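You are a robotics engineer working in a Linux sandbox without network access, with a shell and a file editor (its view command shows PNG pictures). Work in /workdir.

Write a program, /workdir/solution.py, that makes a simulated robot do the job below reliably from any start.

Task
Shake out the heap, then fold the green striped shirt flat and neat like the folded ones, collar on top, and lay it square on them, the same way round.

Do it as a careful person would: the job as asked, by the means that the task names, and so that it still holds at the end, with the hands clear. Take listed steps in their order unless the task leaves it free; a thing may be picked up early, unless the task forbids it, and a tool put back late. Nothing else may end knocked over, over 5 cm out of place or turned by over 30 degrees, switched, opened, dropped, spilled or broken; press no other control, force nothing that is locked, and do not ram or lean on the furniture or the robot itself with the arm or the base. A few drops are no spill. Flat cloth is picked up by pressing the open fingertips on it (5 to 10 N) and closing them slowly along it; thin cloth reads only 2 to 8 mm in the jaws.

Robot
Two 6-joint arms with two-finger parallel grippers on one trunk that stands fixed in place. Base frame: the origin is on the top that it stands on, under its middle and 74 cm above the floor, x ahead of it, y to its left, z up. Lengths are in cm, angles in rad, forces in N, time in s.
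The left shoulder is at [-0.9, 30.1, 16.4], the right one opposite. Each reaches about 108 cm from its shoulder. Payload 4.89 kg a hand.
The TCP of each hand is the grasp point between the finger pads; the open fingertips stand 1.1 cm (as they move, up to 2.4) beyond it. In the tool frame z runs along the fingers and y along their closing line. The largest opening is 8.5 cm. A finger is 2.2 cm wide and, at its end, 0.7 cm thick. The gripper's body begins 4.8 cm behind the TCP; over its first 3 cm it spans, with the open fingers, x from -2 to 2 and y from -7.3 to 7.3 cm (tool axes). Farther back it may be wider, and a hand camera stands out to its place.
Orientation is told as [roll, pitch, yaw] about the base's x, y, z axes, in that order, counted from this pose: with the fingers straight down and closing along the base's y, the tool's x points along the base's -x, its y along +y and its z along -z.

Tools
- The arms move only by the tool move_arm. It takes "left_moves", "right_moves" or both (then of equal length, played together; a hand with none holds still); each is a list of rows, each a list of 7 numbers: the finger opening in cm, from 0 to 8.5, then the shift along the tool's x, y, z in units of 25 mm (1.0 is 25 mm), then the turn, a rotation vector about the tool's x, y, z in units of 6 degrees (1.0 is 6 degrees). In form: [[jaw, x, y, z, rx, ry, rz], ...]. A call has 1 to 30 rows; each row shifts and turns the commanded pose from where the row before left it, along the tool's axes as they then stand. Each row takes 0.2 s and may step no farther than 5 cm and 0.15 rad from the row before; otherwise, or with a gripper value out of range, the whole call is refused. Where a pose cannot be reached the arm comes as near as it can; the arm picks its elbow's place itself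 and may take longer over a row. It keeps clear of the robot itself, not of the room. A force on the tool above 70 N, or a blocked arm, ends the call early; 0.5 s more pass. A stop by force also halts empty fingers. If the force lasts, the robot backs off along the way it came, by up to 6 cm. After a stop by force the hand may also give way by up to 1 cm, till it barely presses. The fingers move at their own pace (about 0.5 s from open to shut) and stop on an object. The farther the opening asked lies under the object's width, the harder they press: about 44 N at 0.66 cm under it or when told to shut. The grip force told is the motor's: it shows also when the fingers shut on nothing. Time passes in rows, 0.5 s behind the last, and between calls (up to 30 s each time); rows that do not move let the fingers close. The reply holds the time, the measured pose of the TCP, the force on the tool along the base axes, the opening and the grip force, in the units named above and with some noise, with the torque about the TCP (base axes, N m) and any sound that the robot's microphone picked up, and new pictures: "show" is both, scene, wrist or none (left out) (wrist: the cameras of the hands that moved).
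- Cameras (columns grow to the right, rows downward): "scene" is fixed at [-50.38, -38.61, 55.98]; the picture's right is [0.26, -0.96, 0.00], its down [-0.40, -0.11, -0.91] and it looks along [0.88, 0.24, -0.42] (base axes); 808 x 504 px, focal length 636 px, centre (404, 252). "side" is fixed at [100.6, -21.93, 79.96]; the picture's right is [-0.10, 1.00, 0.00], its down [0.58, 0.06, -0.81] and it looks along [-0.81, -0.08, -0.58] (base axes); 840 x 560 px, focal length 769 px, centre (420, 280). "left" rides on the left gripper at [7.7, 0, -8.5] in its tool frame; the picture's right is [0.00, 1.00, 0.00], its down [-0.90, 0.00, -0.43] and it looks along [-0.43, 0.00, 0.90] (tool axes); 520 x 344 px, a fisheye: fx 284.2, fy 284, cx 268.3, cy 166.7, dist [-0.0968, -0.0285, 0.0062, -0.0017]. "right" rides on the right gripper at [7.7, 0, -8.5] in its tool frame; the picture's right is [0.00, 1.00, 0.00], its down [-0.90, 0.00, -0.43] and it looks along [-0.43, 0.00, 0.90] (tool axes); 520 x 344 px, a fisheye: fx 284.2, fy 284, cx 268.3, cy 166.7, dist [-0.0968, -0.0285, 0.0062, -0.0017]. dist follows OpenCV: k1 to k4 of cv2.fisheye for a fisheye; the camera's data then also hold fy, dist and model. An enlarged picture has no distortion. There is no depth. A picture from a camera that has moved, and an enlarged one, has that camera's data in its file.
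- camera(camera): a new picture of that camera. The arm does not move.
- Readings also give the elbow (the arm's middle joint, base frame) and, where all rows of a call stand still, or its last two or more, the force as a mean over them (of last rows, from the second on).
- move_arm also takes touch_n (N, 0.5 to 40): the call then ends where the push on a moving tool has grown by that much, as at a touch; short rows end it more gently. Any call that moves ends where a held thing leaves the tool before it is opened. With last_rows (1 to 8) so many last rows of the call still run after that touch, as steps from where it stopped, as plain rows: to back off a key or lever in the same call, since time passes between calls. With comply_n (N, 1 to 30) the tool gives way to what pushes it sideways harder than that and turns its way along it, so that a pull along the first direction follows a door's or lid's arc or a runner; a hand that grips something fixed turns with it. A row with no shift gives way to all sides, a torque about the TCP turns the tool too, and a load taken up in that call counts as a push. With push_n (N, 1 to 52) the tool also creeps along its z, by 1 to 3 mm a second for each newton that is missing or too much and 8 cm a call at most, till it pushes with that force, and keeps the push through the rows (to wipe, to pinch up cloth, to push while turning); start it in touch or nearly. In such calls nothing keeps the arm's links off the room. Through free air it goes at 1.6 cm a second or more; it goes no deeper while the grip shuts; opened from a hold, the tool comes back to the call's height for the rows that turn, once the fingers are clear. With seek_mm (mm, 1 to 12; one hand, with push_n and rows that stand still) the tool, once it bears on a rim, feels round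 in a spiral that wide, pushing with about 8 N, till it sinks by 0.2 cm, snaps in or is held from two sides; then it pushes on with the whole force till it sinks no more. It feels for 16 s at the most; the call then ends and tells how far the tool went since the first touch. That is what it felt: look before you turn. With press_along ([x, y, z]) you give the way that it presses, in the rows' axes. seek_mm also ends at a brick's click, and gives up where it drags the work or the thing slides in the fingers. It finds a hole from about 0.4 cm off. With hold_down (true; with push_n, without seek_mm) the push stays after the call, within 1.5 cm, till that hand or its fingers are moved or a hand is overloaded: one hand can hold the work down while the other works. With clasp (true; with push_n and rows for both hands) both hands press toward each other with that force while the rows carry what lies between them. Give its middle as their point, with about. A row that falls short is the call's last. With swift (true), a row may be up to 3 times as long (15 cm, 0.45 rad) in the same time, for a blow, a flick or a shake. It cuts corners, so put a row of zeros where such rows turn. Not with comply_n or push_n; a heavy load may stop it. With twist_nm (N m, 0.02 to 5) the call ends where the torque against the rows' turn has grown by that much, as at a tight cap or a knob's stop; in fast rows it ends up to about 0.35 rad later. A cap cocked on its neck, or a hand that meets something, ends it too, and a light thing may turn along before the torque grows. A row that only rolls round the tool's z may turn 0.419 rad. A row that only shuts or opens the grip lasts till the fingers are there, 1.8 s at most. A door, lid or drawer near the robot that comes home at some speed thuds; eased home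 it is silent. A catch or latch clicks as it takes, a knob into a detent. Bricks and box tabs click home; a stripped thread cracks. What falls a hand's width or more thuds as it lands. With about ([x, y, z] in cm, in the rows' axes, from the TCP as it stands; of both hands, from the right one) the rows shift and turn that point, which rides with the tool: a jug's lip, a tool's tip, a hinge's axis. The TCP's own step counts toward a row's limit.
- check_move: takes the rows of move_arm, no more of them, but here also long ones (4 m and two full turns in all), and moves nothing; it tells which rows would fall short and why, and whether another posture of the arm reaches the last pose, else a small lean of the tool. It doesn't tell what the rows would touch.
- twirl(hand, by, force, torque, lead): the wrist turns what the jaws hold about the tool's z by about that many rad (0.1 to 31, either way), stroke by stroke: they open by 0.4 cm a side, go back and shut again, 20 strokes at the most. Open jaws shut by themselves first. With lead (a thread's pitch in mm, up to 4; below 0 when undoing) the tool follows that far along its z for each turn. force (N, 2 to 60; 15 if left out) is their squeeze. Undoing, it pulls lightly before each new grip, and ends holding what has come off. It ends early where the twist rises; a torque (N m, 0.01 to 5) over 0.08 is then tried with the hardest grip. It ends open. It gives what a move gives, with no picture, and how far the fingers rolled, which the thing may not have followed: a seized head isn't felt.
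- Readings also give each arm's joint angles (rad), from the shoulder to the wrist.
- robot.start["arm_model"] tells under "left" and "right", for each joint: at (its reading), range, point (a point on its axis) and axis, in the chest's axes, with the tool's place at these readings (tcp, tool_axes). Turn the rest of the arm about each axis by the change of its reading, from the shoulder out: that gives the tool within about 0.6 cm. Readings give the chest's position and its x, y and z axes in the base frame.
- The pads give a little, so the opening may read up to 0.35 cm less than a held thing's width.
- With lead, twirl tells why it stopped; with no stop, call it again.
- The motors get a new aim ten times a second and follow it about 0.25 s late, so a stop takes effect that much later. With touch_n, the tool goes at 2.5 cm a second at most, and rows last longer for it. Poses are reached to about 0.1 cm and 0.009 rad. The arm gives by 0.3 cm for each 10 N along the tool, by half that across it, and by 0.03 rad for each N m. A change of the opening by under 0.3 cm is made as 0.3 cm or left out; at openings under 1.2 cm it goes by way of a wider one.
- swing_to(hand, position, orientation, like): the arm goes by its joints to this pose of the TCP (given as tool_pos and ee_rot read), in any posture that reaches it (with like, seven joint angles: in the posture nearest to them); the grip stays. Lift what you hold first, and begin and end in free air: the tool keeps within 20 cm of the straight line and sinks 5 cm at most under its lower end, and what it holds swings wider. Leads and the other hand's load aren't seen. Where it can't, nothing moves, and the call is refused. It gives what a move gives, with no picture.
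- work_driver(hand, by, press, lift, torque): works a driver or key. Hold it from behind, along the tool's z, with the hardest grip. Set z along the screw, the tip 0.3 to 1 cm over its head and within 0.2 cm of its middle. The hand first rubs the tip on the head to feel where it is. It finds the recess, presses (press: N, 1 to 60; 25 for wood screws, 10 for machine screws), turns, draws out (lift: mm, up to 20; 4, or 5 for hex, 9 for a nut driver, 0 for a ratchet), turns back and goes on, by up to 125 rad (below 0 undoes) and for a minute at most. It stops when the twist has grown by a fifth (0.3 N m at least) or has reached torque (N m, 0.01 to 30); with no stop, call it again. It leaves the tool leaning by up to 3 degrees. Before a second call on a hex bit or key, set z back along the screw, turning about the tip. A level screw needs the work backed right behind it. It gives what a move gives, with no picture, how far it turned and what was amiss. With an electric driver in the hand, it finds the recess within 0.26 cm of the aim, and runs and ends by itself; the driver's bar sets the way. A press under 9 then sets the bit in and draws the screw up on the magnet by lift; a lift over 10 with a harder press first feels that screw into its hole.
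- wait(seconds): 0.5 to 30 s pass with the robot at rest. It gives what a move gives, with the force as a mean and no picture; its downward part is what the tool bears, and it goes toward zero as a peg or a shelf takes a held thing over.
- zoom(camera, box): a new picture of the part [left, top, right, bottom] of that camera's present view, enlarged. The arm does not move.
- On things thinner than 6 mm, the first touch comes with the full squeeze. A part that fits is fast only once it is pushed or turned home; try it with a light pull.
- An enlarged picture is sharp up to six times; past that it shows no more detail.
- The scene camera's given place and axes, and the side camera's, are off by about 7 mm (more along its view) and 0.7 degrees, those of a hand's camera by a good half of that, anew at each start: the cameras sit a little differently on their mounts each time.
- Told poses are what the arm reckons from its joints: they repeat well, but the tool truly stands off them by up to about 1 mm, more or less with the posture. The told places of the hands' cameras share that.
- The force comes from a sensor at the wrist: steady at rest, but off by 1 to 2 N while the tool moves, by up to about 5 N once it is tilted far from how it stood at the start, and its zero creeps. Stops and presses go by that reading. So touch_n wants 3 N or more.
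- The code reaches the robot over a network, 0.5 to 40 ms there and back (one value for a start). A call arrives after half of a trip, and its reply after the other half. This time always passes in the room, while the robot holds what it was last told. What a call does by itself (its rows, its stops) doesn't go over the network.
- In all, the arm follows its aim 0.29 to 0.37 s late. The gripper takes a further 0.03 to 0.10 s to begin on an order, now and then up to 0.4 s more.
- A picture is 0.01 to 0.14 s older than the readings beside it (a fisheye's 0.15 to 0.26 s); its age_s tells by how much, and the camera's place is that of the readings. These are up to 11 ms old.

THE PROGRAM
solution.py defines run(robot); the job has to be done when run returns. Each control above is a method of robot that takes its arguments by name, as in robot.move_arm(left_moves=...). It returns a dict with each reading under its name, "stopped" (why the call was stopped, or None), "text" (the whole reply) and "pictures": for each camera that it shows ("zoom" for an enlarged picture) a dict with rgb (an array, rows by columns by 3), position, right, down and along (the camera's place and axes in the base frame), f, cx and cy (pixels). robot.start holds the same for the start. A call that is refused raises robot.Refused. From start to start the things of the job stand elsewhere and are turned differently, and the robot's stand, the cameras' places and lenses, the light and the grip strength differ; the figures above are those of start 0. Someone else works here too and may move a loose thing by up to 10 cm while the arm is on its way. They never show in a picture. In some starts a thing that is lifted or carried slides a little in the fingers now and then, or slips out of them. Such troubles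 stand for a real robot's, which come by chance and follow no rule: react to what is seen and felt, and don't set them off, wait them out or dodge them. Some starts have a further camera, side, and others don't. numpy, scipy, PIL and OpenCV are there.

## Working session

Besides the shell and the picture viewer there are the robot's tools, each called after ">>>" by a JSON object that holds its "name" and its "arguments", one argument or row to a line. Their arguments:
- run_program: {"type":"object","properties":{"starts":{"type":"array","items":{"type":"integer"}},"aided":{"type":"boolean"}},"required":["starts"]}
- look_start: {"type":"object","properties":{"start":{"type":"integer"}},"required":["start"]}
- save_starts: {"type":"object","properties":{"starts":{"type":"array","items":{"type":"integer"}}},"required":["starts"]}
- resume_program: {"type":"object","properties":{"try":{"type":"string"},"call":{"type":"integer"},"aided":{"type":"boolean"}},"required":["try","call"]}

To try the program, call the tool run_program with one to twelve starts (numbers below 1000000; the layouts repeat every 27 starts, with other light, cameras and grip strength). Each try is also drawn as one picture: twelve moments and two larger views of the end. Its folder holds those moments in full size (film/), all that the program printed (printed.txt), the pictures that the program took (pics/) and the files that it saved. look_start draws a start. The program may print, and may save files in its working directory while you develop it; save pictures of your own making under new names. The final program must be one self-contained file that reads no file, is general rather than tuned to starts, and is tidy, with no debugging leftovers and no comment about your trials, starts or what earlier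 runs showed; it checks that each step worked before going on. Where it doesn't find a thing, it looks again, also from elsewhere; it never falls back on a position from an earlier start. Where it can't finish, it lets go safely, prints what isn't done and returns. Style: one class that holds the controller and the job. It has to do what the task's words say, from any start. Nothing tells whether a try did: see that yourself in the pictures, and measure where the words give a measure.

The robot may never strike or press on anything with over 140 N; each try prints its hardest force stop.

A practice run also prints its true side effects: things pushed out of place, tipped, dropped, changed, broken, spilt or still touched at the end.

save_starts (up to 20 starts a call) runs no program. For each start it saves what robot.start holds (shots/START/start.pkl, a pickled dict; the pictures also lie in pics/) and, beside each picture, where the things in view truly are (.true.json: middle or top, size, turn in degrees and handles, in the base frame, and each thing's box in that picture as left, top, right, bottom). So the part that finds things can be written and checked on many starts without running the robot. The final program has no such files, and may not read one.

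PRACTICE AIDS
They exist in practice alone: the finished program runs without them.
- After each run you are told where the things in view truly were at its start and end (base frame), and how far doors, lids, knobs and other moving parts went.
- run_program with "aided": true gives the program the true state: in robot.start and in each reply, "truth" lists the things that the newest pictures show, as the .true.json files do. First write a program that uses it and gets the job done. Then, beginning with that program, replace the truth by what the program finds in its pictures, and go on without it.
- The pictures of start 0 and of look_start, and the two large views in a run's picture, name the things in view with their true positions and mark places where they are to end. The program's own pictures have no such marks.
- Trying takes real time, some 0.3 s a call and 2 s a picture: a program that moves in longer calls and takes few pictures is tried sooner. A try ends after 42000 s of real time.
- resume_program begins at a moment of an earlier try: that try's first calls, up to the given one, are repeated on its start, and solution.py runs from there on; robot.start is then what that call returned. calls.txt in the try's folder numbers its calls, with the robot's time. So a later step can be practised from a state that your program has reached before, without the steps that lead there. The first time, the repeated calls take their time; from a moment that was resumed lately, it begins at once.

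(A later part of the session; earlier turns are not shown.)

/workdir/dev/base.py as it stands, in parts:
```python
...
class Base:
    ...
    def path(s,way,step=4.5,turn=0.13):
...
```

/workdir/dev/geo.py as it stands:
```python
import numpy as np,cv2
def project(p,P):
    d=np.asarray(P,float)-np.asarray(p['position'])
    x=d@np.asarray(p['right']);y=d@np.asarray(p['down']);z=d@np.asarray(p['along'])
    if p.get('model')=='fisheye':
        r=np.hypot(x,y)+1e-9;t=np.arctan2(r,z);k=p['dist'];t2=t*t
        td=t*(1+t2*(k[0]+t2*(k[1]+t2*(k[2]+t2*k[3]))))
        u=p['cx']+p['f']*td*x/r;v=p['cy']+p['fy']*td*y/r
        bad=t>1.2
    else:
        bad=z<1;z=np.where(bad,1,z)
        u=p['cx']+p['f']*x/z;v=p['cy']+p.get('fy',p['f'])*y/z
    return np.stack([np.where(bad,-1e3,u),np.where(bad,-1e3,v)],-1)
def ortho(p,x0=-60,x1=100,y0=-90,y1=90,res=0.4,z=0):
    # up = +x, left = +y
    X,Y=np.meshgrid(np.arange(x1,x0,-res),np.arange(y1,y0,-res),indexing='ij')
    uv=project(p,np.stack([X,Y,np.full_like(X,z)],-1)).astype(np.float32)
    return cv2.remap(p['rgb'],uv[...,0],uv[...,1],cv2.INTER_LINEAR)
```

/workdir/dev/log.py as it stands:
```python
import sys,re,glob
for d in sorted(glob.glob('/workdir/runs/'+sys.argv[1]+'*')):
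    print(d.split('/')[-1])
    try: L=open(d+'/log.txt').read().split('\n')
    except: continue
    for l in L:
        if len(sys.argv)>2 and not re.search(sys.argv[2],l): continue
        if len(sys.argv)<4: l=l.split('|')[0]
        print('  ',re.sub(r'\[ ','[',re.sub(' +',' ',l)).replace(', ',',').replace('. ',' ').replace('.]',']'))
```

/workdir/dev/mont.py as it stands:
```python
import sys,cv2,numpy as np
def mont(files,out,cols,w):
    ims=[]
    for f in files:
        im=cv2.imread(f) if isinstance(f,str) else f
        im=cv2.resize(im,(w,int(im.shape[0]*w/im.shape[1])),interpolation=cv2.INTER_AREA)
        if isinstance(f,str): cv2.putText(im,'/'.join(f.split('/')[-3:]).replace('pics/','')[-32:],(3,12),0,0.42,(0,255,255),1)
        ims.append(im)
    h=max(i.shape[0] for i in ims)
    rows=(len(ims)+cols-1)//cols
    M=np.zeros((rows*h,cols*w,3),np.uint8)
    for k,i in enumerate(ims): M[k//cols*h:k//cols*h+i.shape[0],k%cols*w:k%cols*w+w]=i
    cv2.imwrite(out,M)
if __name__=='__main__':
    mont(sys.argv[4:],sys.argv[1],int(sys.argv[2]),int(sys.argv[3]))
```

>>> {"name": "run_program", "arguments": {
  "starts": [15,42,69,96,123,150],
  "aided": true
}}

```text
start 15: the program ran to its end; ended at 21 s after 12 calls; force stops 0; side effects: none; picture: runs/010_start15/film.png
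truly, at the start (base frame, cm): green striped shirt middle [58.0, -27.9, 3.2], its own corners (two of the hem, then the upper outer ends) [[64.6, -23.5, 0.1], [58.7, -27.8, 0.1], [48.7, -21.8, 0.1], [66.6, -31.8, 0.1]], the middle of its top edge [49.6, -30.2, 0.5], 20% lying open; folded striped shirt middle [25.0, 5.3, 3.9], turned 130.0 degrees
truly, at the end (base frame, cm): green striped shirt middle [42.4, -35.7, 0.8], its own corners (two of the hem, then the upper outer ends) [[62.4, -49.8, 0.2], [59.3, -18.7, 0.8], [35.0, -13.6, 1.3], [35.3, -54.4, 1.6]], the middle of its top edge [44.1, -35.8, 0.2], 67% lying open; folded striped shirt middle [25.0, 5.3, 3.9], turned 130.0 degrees; folded striped shirt middle [25.1, 6.2, 1.8], turned 127.0 degrees; shirt board middle [24.6, 5.6, 2.3], turned 129.0 degrees

start 42: the program ran to its end; ended at 27 s after 16 calls; force stops 0; side effects: none; picture: runs/010_start42/film.png
truly, at the start (base frame, cm): green striped shirt middle [58.0, -27.9, 3.2], its own corners (two of the hem, then the upper outer ends) [[64.6, -23.5, 0.1], [58.7, -27.8, 0.1], [48.7, -21.8, 0.1], [66.6, -31.8, 0.1]], the middle of its top edge [49.6, -30.2, 0.5], 20% lying open; folded striped shirt middle [25.0, 5.3, 3.9], turned 130.0 degrees; folded striped shirt middle [25.1, 6.2, 1.8], turned 127.0 degrees
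truly, at the end (base frame, cm): green striped shirt middle [42.6, -35.6, 0.8], its own corners (two of the hem, then the upper outer ends) [[62.3, -50.0, 0.2], [59.9, -18.8, 0.9], [34.7, -13.4, 1.5], [34.7, -54.0, 1.2]], the middle of its top edge [44.7, -35.6, 0.2], 67% lying open; folded striped shirt middle [25.0, 5.3, 3.9], turned 130.0 degrees; folded striped shirt middle [25.1, 6.2, 1.8], turned 127.0 degrees; shirt board middle [24.6, 5.6, 2.3], turned 129.0 degrees

start 69: the program ran to its end; ended at 23 s after 16 calls; force stops 0; side effects: none; picture: runs/010_start69/film.png
truly, at the start (base frame, cm): green striped shirt middle [58.0, -27.9, 3.2], its own corners (two of the hem, then the upper outer ends) [[64.6, -23.5, 0.1], [58.7, -27.8, 0.1], [48.7, -21.8, 0.1], [66.6, -31.8, 0.1]], the middle of its top edge [49.6, -30.2, 0.5], 20% lying open; folded striped shirt middle [25.0, 5.3, 3.9], turned 130.0 degrees; folded striped shirt middle [25.1, 6.2, 1.8], turned 127.0 degrees; shirt board middle [24.6, 5.6, 2.3], turned 129.0 degrees
truly, at the end (base frame, cm): green striped shirt middle [42.3, -35.5, 0.8], its own corners (two of the hem, then the upper outer ends) [[62.5, -49.2, 0.2], [58.9, -18.3, 1.0], [35.2, -13.4, 1.5], [35.9, -54.5, 1.2]], the middle of its top edge [43.7, -36.0, 0.2], 67% lying open; folded striped shirt middle [25.0, 5.3, 3.9], turned 130.0 degrees; folded striped shirt middle [25.1, 6.2, 1.8], turned 127.0 degrees; shirt board middle [24.6, 5.6, 2.3], turned 129.0 degrees

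start 96: the program ran to its end; ended at 29 s after 16 calls; force stops 0; side effects: none; picture: runs/010_start96/film.png
truly, at the start (base frame, cm): green striped shirt middle [58.0, -27.9, 3.2], its own corners (two of the hem, then the upper outer ends) [[64.6, -23.5, 0.1], [58.7, -27.8, 0.1], [48.7, -21.8, 0.1], [66.6, -31.8, 0.1]], the middle of its top edge [49.6, -30.2, 0.5], 20% lying open; folded striped shirt middle [25.0, 5.3, 3.9], turned 130.0 degrees; folded striped shirt middle [25.1, 6.2, 1.8], turned 127.0 degrees; shirt board middle [24.6, 5.6, 2.3], turned 129.0 degrees
truly, at the end (base frame, cm): green striped shirt middle [62.6, -34.3, 0.7], its own corners (two of the hem, then the upper outer ends) [[45.4, -51.0, 1.0], [44.5, -19.4, 0.2], [69.7, -11.1, 0.9], [66.8, -49.6, 1.5]], the middle of its top edge [59.9, -33.3, 0.6], 64% lying open; folded striped shirt middle [25.0, 5.3, 3.9], turned 130.0 degrees; folded striped shirt middle [25.1, 6.2, 1.8], turned 127.0 degrees; shirt board middle [24.6, 5.6, 2.3], turned 129.0 degrees

start 123: the program ran to its end; ended at 19 s after 14 calls; force stops 0; side effects: none; picture: runs/010_start123/film.png
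truly, at the start (base frame, cm): green striped shirt middle [58.0, -27.9, 3.2], its own corners (two of the hem, then the upper outer ends) [[64.6, -23.5, 0.1], [58.7, -27.8, 0.1], [48.7, -21.8, 0.1], [66.6, -31.8, 0.1]], the middle of its top edge [49.6, -30.2, 0.5], 20% lying open; folded striped shirt middle [25.0, 5.3, 3.9], turned 130.0 degrees; folded striped shirt middle [25.1, 6.2, 1.8], turned 127.0 degrees; shirt board middle [24.6, 5.6, 2.3], turned 129.0 degrees
truly, at the end (base frame, cm): green striped shirt middle [42.7, -34.4, 0.8], its own corners (two of the hem, then the upper outer ends) [[60.1, -51.6, 0.2], [62.3, -20.2, 0.9], [35.4, -11.0, 0.7], [38.1, -51.0, 1.4]], the middle of its top edge [44.2, -33.6, 0.2], 67% lying open; folded striped shirt middle [25.0, 5.3, 3.9], turned 130.0 degrees; folded striped shirt middle [25.1, 6.2, 1.8], turned 127.0 degrees; shirt board middle [24.6, 5.6, 2.3], turned 129.0 degrees

start 150: the program ran to its end; ended at 23 s after 13 calls; force stops 0; side effects: none; picture: runs/010_start150/film.png
truly, at the start (base frame, cm): green striped shirt middle [58.0, -27.9, 3.2], its own corners (two of the hem, then the upper outer ends) [[64.6, -23.5, 0.1], [58.7, -27.8, 0.1], [48.7, -21.8, 0.1], [66.6, -31.8, 0.1]], the middle of its top edge [49.6, -30.2, 0.5], 20% lying open; folded striped shirt middle [25.0, 5.3, 3.9], turned 130.0 degrees; folded striped shirt middle [25.1, 6.2, 1.8], turned 127.0 degrees; shirt board middle [24.6, 5.6, 2.3], turned 129.0 degrees
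truly, at the end (base frame, cm): green striped shirt middle [38.1, -34.9, 1.4], its own corners (two of the hem, then the upper outer ends) [[53.3, -46.4, 0.2], [47.9, -18.7, 0.2], [35.9, -13.5, 0.7], [34.9, -53.2, 1.1]], the middle of its top edge [35.5, -34.6, 0.2], 49% lying open; folded striped shirt middle [25.0, 5.3, 3.9], turned 130.0 degrees; folded striped shirt middle [25.1, 6.2, 1.8], turned 127.0 degrees; shirt board middle [24.6, 5.6, 2.3], turned 129.0 degrees
```

```bash
cd /workdir; python3 dev/log.py 010; python3 dev/mont.py dev/m1.jpg 6 320 $(for n in 15 42 69 96 123 150; do ls runs/010_start$n/pics/*side.png | tail -1; done) $(for n in 15 42 69 96 123 150; do ls runs/010_start$n/pics/*zoom.png | tail -1; done)
```

```text
010_start123
   [near] t=3.0 real=24 l:[49.9 -22.6 3.5] w=2.96 g=0.1 F=[-0.4 -0.6 0.6] r:[65.3 -31.3 3.6] w=2.96 g=0.0 F=[-0.4 -0.2 0.8] 
   [pressed] t=4.6 real=98 l:[50 -22.8 2.8] w=2.96 g=0.0 F=[-1 1.2 4.7] r:[65.2 -31.1 3 ] w=2.96 g=0.3 F=[-0.3 -1.5 4.4] 
   [shut] t=6.0 real=170 l:[50.1 -22.7 2.9] w=0.41 g=17.6 F=[-1.3 -0.4 5.2] r:[65.1 -31.1 3.1] w=0.44 g=16.3 F=[-1.4 0.9 4.1] 
   [up] t=8.9 real=303 l:[52.2 -16.6 47.8] w=0.36 g=16.8 F=[1.2 1.8 -1 ] r:[52 -49.4 48 ] w=0.41 g=14.5 F=[-0.2 0.2 -1 ] 
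   [w] t=9.8 real=335 l:[52 -14.5 48 ] w=0.36 g=17.3 F=[1.4 0.4 -0.6] r:[52 -51.5 48 ] w=0.41 g=14.5 F=[-0.4 1.1 -0.1] 
   [w] t=10.5 real=359 l:[52 -13 48] w=0.36 g=17.0 F=[1.2 -0.8 0.4] r:[52.1 -53 48 ] w=0.41 g=14.3 F=[-0.4 1.3 -0.8] 
   [w] t=11.3 real=386 l:[52 -11.6 48.1] w=0.36 g=16.7 F=[1.1 -4.5 -0.4] r:[51.9 -54.4 48 ] w=0.41 g=14.7 F=[-0.4 4.9 -0.2] 
   [laid] t=14.5 real=483 l:[35.1 -12.5 3.9] w=0.36 g=17.5 F=[2.2 -1.4 0.7] r:[35 -53.9 4 ] w=0.41 g=14.7 F=[-0.1 3 0.8] 
   [top] t=18.9 real=520 l:[40 15.1 40 ] w=2.96 g=0.1 F=[1.1 1.2 -0.4] r:[60.1 -33 47.9] w=8.52 g=0.2 F=[-0.9 -0.1 1.3] 
   
010_start15
   [near] t=3.4 real=30 l:[49.9 -22.7 3.4] w=4.05 g=0.0 F=[0.5 -0.2 0.8] r:[65.3 -31.2 3.4] w=4.0 g=0.0 F=[-0.2 -0.3 0.6] 
   [shut] t=7.1 real=233 l:[50.1 -22.8 2.8] w=0.55 g=26.3 F=[-0.3 -1.4 6.6] r:[65.2 -31.1 3.1] w=0.53 g=40.3 F=[1.1 1 6.8] 
   [up] t=10.2 real=385 l:[51.9 -16.6 47.7] w=0.53 g=25.1 F=[1.8 -0.3 0.1] r:[52 -49.3 47.7] w=0.48 g=41.0 F=[0.1 0.9 -0.3] 
   [w] t=11.2 real=420 l:[52 -14.5 48 ] w=0.53 g=24.8 F=[2 -0.5 0.2] r:[52 -51.5 48.1] w=0.44 g=40.7 F=[-0.1 1.2 0.1] 
   [w] t=12.1 real=449 l:[51.9 -13.1 48 ] w=0.53 g=25.0 F=[2.3 -2.9 0.2] r:[52 -52.9 48 ] w=0.44 g=40.6 F=[0.3 3.3 0.1] 
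   [laid] t=16.7 real=595 l:[35 -13.9 4.1] w=0.53 g=24.9 F=[1.9 -0.9 0.1] r:[35.1 -52.2 4.1] w=0.44 g=40.9 F=[0.5 1.6 0.9] 
   [top] t=21.0 real=641 l:[39.8 15 40 ] w=3.04 g=0.0 F=[1.9 0.2 0.8] r:[59.9 -32.9 48 ] w=8.51 g=0.0 F=[-0.5 -0.5 -0.3] 
   
010_start150
   [near] t=5.9 real=42 l:[49.9 -22.6 3.3] w=4.93 g=0.1 F=[-0.4 0.2 0.1] r:[65.2 -31.3 3.2] w=4.93 g=0.1 F=[-0.5 0.1 -0.9] 
   [pressed] t=7.5 real=117 l:[50.1 -22.8 2.5] w=4.97 g=1.2 F=[-2.1 0.7 6.6] r:[65.1 -31.1 2.6] w=4.97 g=2.2 F=[1.1 -0.2 7.3] 
   [shut] t=9.6 real=237 l:[50.1 -22.8 2.8] w=0.45 g=45.1 F=[-1.2 -1.5 7.1] r:[65.2 -31.2 3 ] w=0.66 g=18.3 F=[-0.6 1.6 7.5] 
   [up] t=12.7 real=373 l:[52.2 -16.7 47.7] w=0.38 g=44.6 F=[-0.4 -0.5 -2.5] r:[52.1 -49.3 47.8] w=0.59 g=17.2 F=[-0.4 0.2 -0.3] 
   [w] t=13.5 real=407 l:[52 -14.5 47.9] w=0.38 g=44.8 F=[-0.1 -1.5 -2.8] r:[52 -51.5 48 ] w=0.59 g=16.4 F=[-0.4 0.8 -0.6] 
   [w] t=14.4 real=435 l:[52 -13 48] w=0.38 g=44.7 F=[-0.5 -4.6 -2.8] r:[52.1 -52.9 48 ] w=0.59 g=16.6 F=[-0.7 3.3 -0.2] 
   [laid] t=18.6 real=572 l:[35.1 -13.8 3.9] w=0.38 g=45.2 F=[-0.9 -1.5 -2.1] r:[35 -52 4] w=0.59 g=16.7 F=[-0.6 1.2 0.4] 
   [top] t=23.0 real=615 l:[40 14.9 40 ] w=3.01 g=0.1 F=[0.1 -1.1 -2.9] r:[60 -33 47.9] w=8.47 g=0.0 F=[-0.8 0.4 -3.4] 
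   
010_start42
   [near] t=6.0 real=40 l:[49.9 -22.6 3.4] w=3.92 g=0.0 F=[-0.4 1.2 0.1] r:[65.2 -31.2 3.4] w=3.92 g=0.0 F=[1.1 0.2 1.1] 
   [pressed] t=7.7 real=114 l:[50.1 -22.8 2.6] w=3.95 g=0.3 F=[-2.1 1.9 6.8] r:[65.1 -31.2 2.9] w=3.92 g=0.0 F=[1 -1.1 4.1] 
   [shut] t=10.3 real=260 l:[50.1 -22.8 2.8] w=0.49 g=34.4 F=[-1.1 0.2 4.7] r:[65.2 -31.2 3.2] w=0.53 g=34.5 F=[0.4 0.6 2.4] 
   [up] t=13.7 real=413 l:[51.8 -16.6 47.8] w=0.45 g=35.2 F=[-0.7 0.4 -0.3] r:[52.1 -49.5 48 ] w=0.49 g=34.4 F=[0.6 0.3 -0.6] 
   [w] t=14.7 real=453 l:[52 -14.6 48 ] w=0.45 g=34.6 F=[-0.9 0 -0.6] r:[51.9 -51.5 48 ] w=0.49 g=34.6 F=[0.8 1 -0.4] 
   [w] t=15.6 real=484 l:[52.1 -13.1 47.9] w=0.45 g=34.8 F=[-0.7 -2.1 -0.5] r:[52.1 -53 47.9] w=0.49 g=35.2 F=[0.7 3 0.1] 
   [shaken] t=17.7 real=552 l:[52 -13.9 48.1] w=0.45 g=35.1 F=[-1.4 0.1 -1 ] r:[52 -52 48] w=0.49 g=34.9 F=[1.1 0.8 -0.7] 
   [laid] t=22.3 real=685 l:[34.9 -14 4 ] w=0.45 g=35.0 F=[-0.3 0.3 -0.1] r:[34.9 -52 4 ] w=0.49 g=35.4 F=[1.2 0.4 0.9] 
   [top] t=26.8 real=725 l:[39.8 15.1 39.9] w=3.04 g=0.1 F=[-1.4 1.3 -0.7] r:[60 -32.8 48 ] w=8.47 g=0.0 F=[0.2 0 0.4] 
   
010_start69
   [near] t=3.4 real=25 l:[50 -22.6 3.4] w=4.07 g=0.1 F=[1 0 0.1] r:[65.3 -31.3 3.4] w=3.97 g=0.0 F=[-0.6 -0.2 -0.2] 
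   [pressed] t=5.1 real=105 l:[50.2 -22.8 2.6] w=4.12 g=1.3 F=[-2.3 0.2 7.4] r:[65.2 -31.2 2.9] w=3.99 g=0.9 F=[0.7 -1.1 6.8] 
   [shut] t=7.4 real=233 l:[50.2 -22.8 2.8] w=0.44 g=31.5 F=[-1.9 0.4 7.8] r:[65.2 -31.2 3.1] w=0.48 g=47.8 F=[-1.4 1.9 7.1] 
   [up] t=10.7 real=430 l:[52 -16.5 47.6] w=0.44 g=29.8 F=[-1.2 -0.8 -0.8] r:[51.8 -49.4 47.7] w=0.44 g=48.1 F=[-0.1 -0.3 -0.7] 
   [w] t=11.7 real=469 l:[52 -14.5 48 ] w=0.44 g=29.8 F=[-0.7 -1.4 -0.1] r:[52 -51.5 48 ] w=0.44 g=47.7 F=[-0.3 0.3 -0.5] 
   [w] t=12.6 real=498 l:[51.9 -13.2 48 ] w=0.44 g=29.8 F=[-0.9 -4.1 0 ] r:[52 -52.9 48 ] w=0.44 g=47.6 F=[-0.1 3.2 -0.3] 
   [shaken] t=14.7 real=564 l:[52.1 -13.9 48 ] w=0.44 g=29.7 F=[-0.7 -1.5 -0.3] r:[52 -52 47.9] w=0.44 g=47.4 F=[-0.4 -0.4 -0.8] 
   [laid] t=18.6 real=678 l:[34.9 -13.8 4 ] w=0.44 g=30.0 F=[-0.1 -1.8 0.2] r:[35 -52.1 4 ] w=0.44 g=48.2 F=[0.8 0 1 ] 
   [top] t=23.1 real=718 l:[40.2 15 40 ] w=3.04 g=0.2 F=[-1 -1.1 -0.1] r:[60 -32.8 47.9] w=8.53 g=0.1 F=[-0.9 0.1 -1.8] 
   
010_start96
   [near] t=5.9 real=44 l:[49.9 -22.6 3.5] w=3.01 g=0.1 F=[-0.1 -0.3 0.7] r:[65.4 -31.2 3.5] w=3.01 g=0.2 F=[-1.5 0.7 -0.2] 
   [shut] t=12.5 real=422 l:[50.1 -22.7 2.9] w=0.38 g=11.9 F=[-1 -0.7 7.4] r:[65.2 -31.1 3.1] w=0.35 g=37.7 F=[-0.3 0.1 6.9] 
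   [up] t=15.6 real=529 l:[52.2 -16.6 47.7] w=0.38 g=11.0 F=[0 0.8 0 ] r:[52.1 -49.5 47.8] w=0.32 g=37.4 F=[-1 0.9 -2 ] 
   [w] t=16.6 real=564 l:[52 -14.5 47.9] w=0.38 g=11.4 F=[0 0.7 0 ] r:[52 -51.5 47.9] w=0.32 g=38.3 F=[-0.3 1.2 -1.3] 
   [w] t=17.4 real=588 l:[52 -13 48] w=0.38 g=10.8 F=[0.5 -1.2 0.5] r:[52.1 -53 48 ] w=0.32 g=38.0 F=[-0.8 2.1 -1.4] 
   [w] t=18.2 real=611 l:[52 -11.6 48 ] w=0.38 g=10.5 F=[0.2 -4.5 1.1] r:[51.9 -54.3 48 ] w=0.35 g=38.1 F=[-1.2 5.5 -1.5] 
   [shaken] t=20.2 real=657 l:[52 -12.4 47.9] w=0.38 g=10.8 F=[0.3 -1.3 0.2] r:[52 -53.7 48 ] w=0.35 g=37.8 F=[-1.2 3.2 -1.4] 
   [laid] t=24.7 real=757 l:[70 -12.4 4 ] w=0.38 g=10.9 F=[-0.1 -1.4 0.1] r:[69.9 -53.5 4 ] w=0.35 g=38.0 F=[-2.4 2.9 -0.2] 
   [top] t=29.1 real=799 l:[39.8 14.9 39.9] w=3.01 g=0.1 F=[0.1 0.4 0.9] r:[59.8 -33.1 48 ] w=8.47 g=0.1 F=[-3 1 -1.3] 
   
```

View /workdir/dev/m1.jpg

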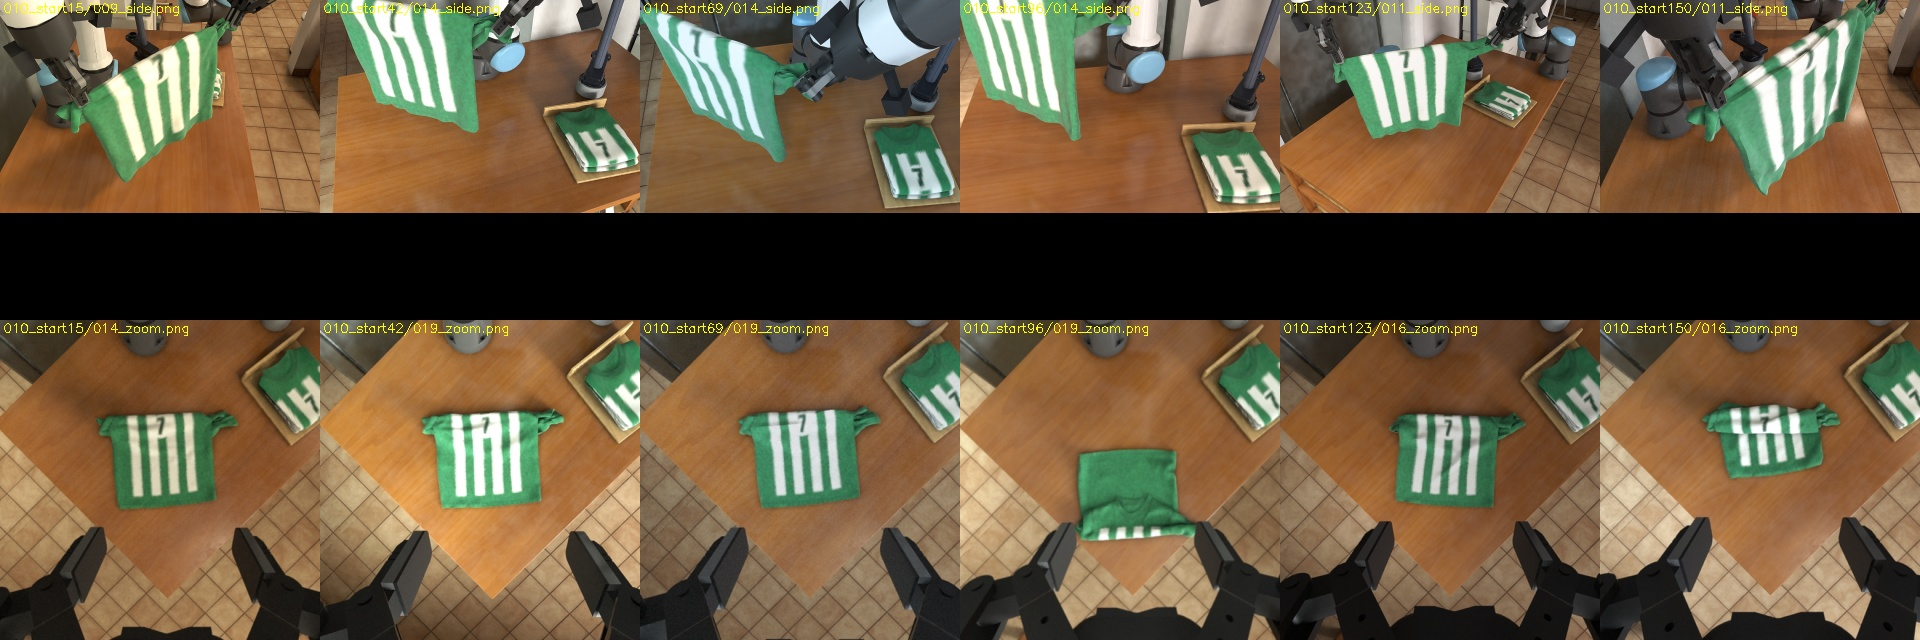

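```bash
cd /workdir; cat > dev/show.py <<'E'
import sys,pickle;sys.path.insert(0,'/workdir/dev')
from geo import *
from mont import mont
def grid(p,cx,cy,r=30,res=0.1,z=0.5,lab=''):
    if isinstance(p,str): lab=p.split('runs/')[-1]; p=pickle.load(open(p,'rb'))
    o=ortho(p,cx-r,cx+r,cy-r,cy+r,res,z)[...,::-1].copy()
    for x in range(int(np.ceil((cx-r)/5))*5,int(cx+r),5):
        for y in range(int(np.ceil((cy-r)/5))*5,int(cy+r),5):
            u=(int((cy+r-y)/res),int((cx+r-x)/res)); cv2.circle(o,u,2 if x%10==0 and y%10==0 else 1,(255,0,0),-1)
        if x%10==0: cv2.putText(o,str(x),(0,int((cx+r-x)/res)+4),0,.45,(255,255,255),1)
    for y in range(int(np.ceil((cy-r)/10))*10,int(cy+r),10): cv2.putText(o,str(y),(int((cy+r-y)/res)-12,o.shape[0]-4),0,.45,(255,255,255),1)
    cv2.putText(o,lab,(30,14),0,.5,(0,255,255),1)
    return o
E
python3 - <<'E'
import sys;sys.path.insert(0,'dev')
from show import *
mont([grid('runs/010_start42/top.pkl',50,-35),grid('runs/010_start96/top.pkl',58,-33),grid('runs/007_start26/left_fish.pkl',30,25,z=5)],'dev/m1.jpg',3,600)
E
```

```text
(no output)
```

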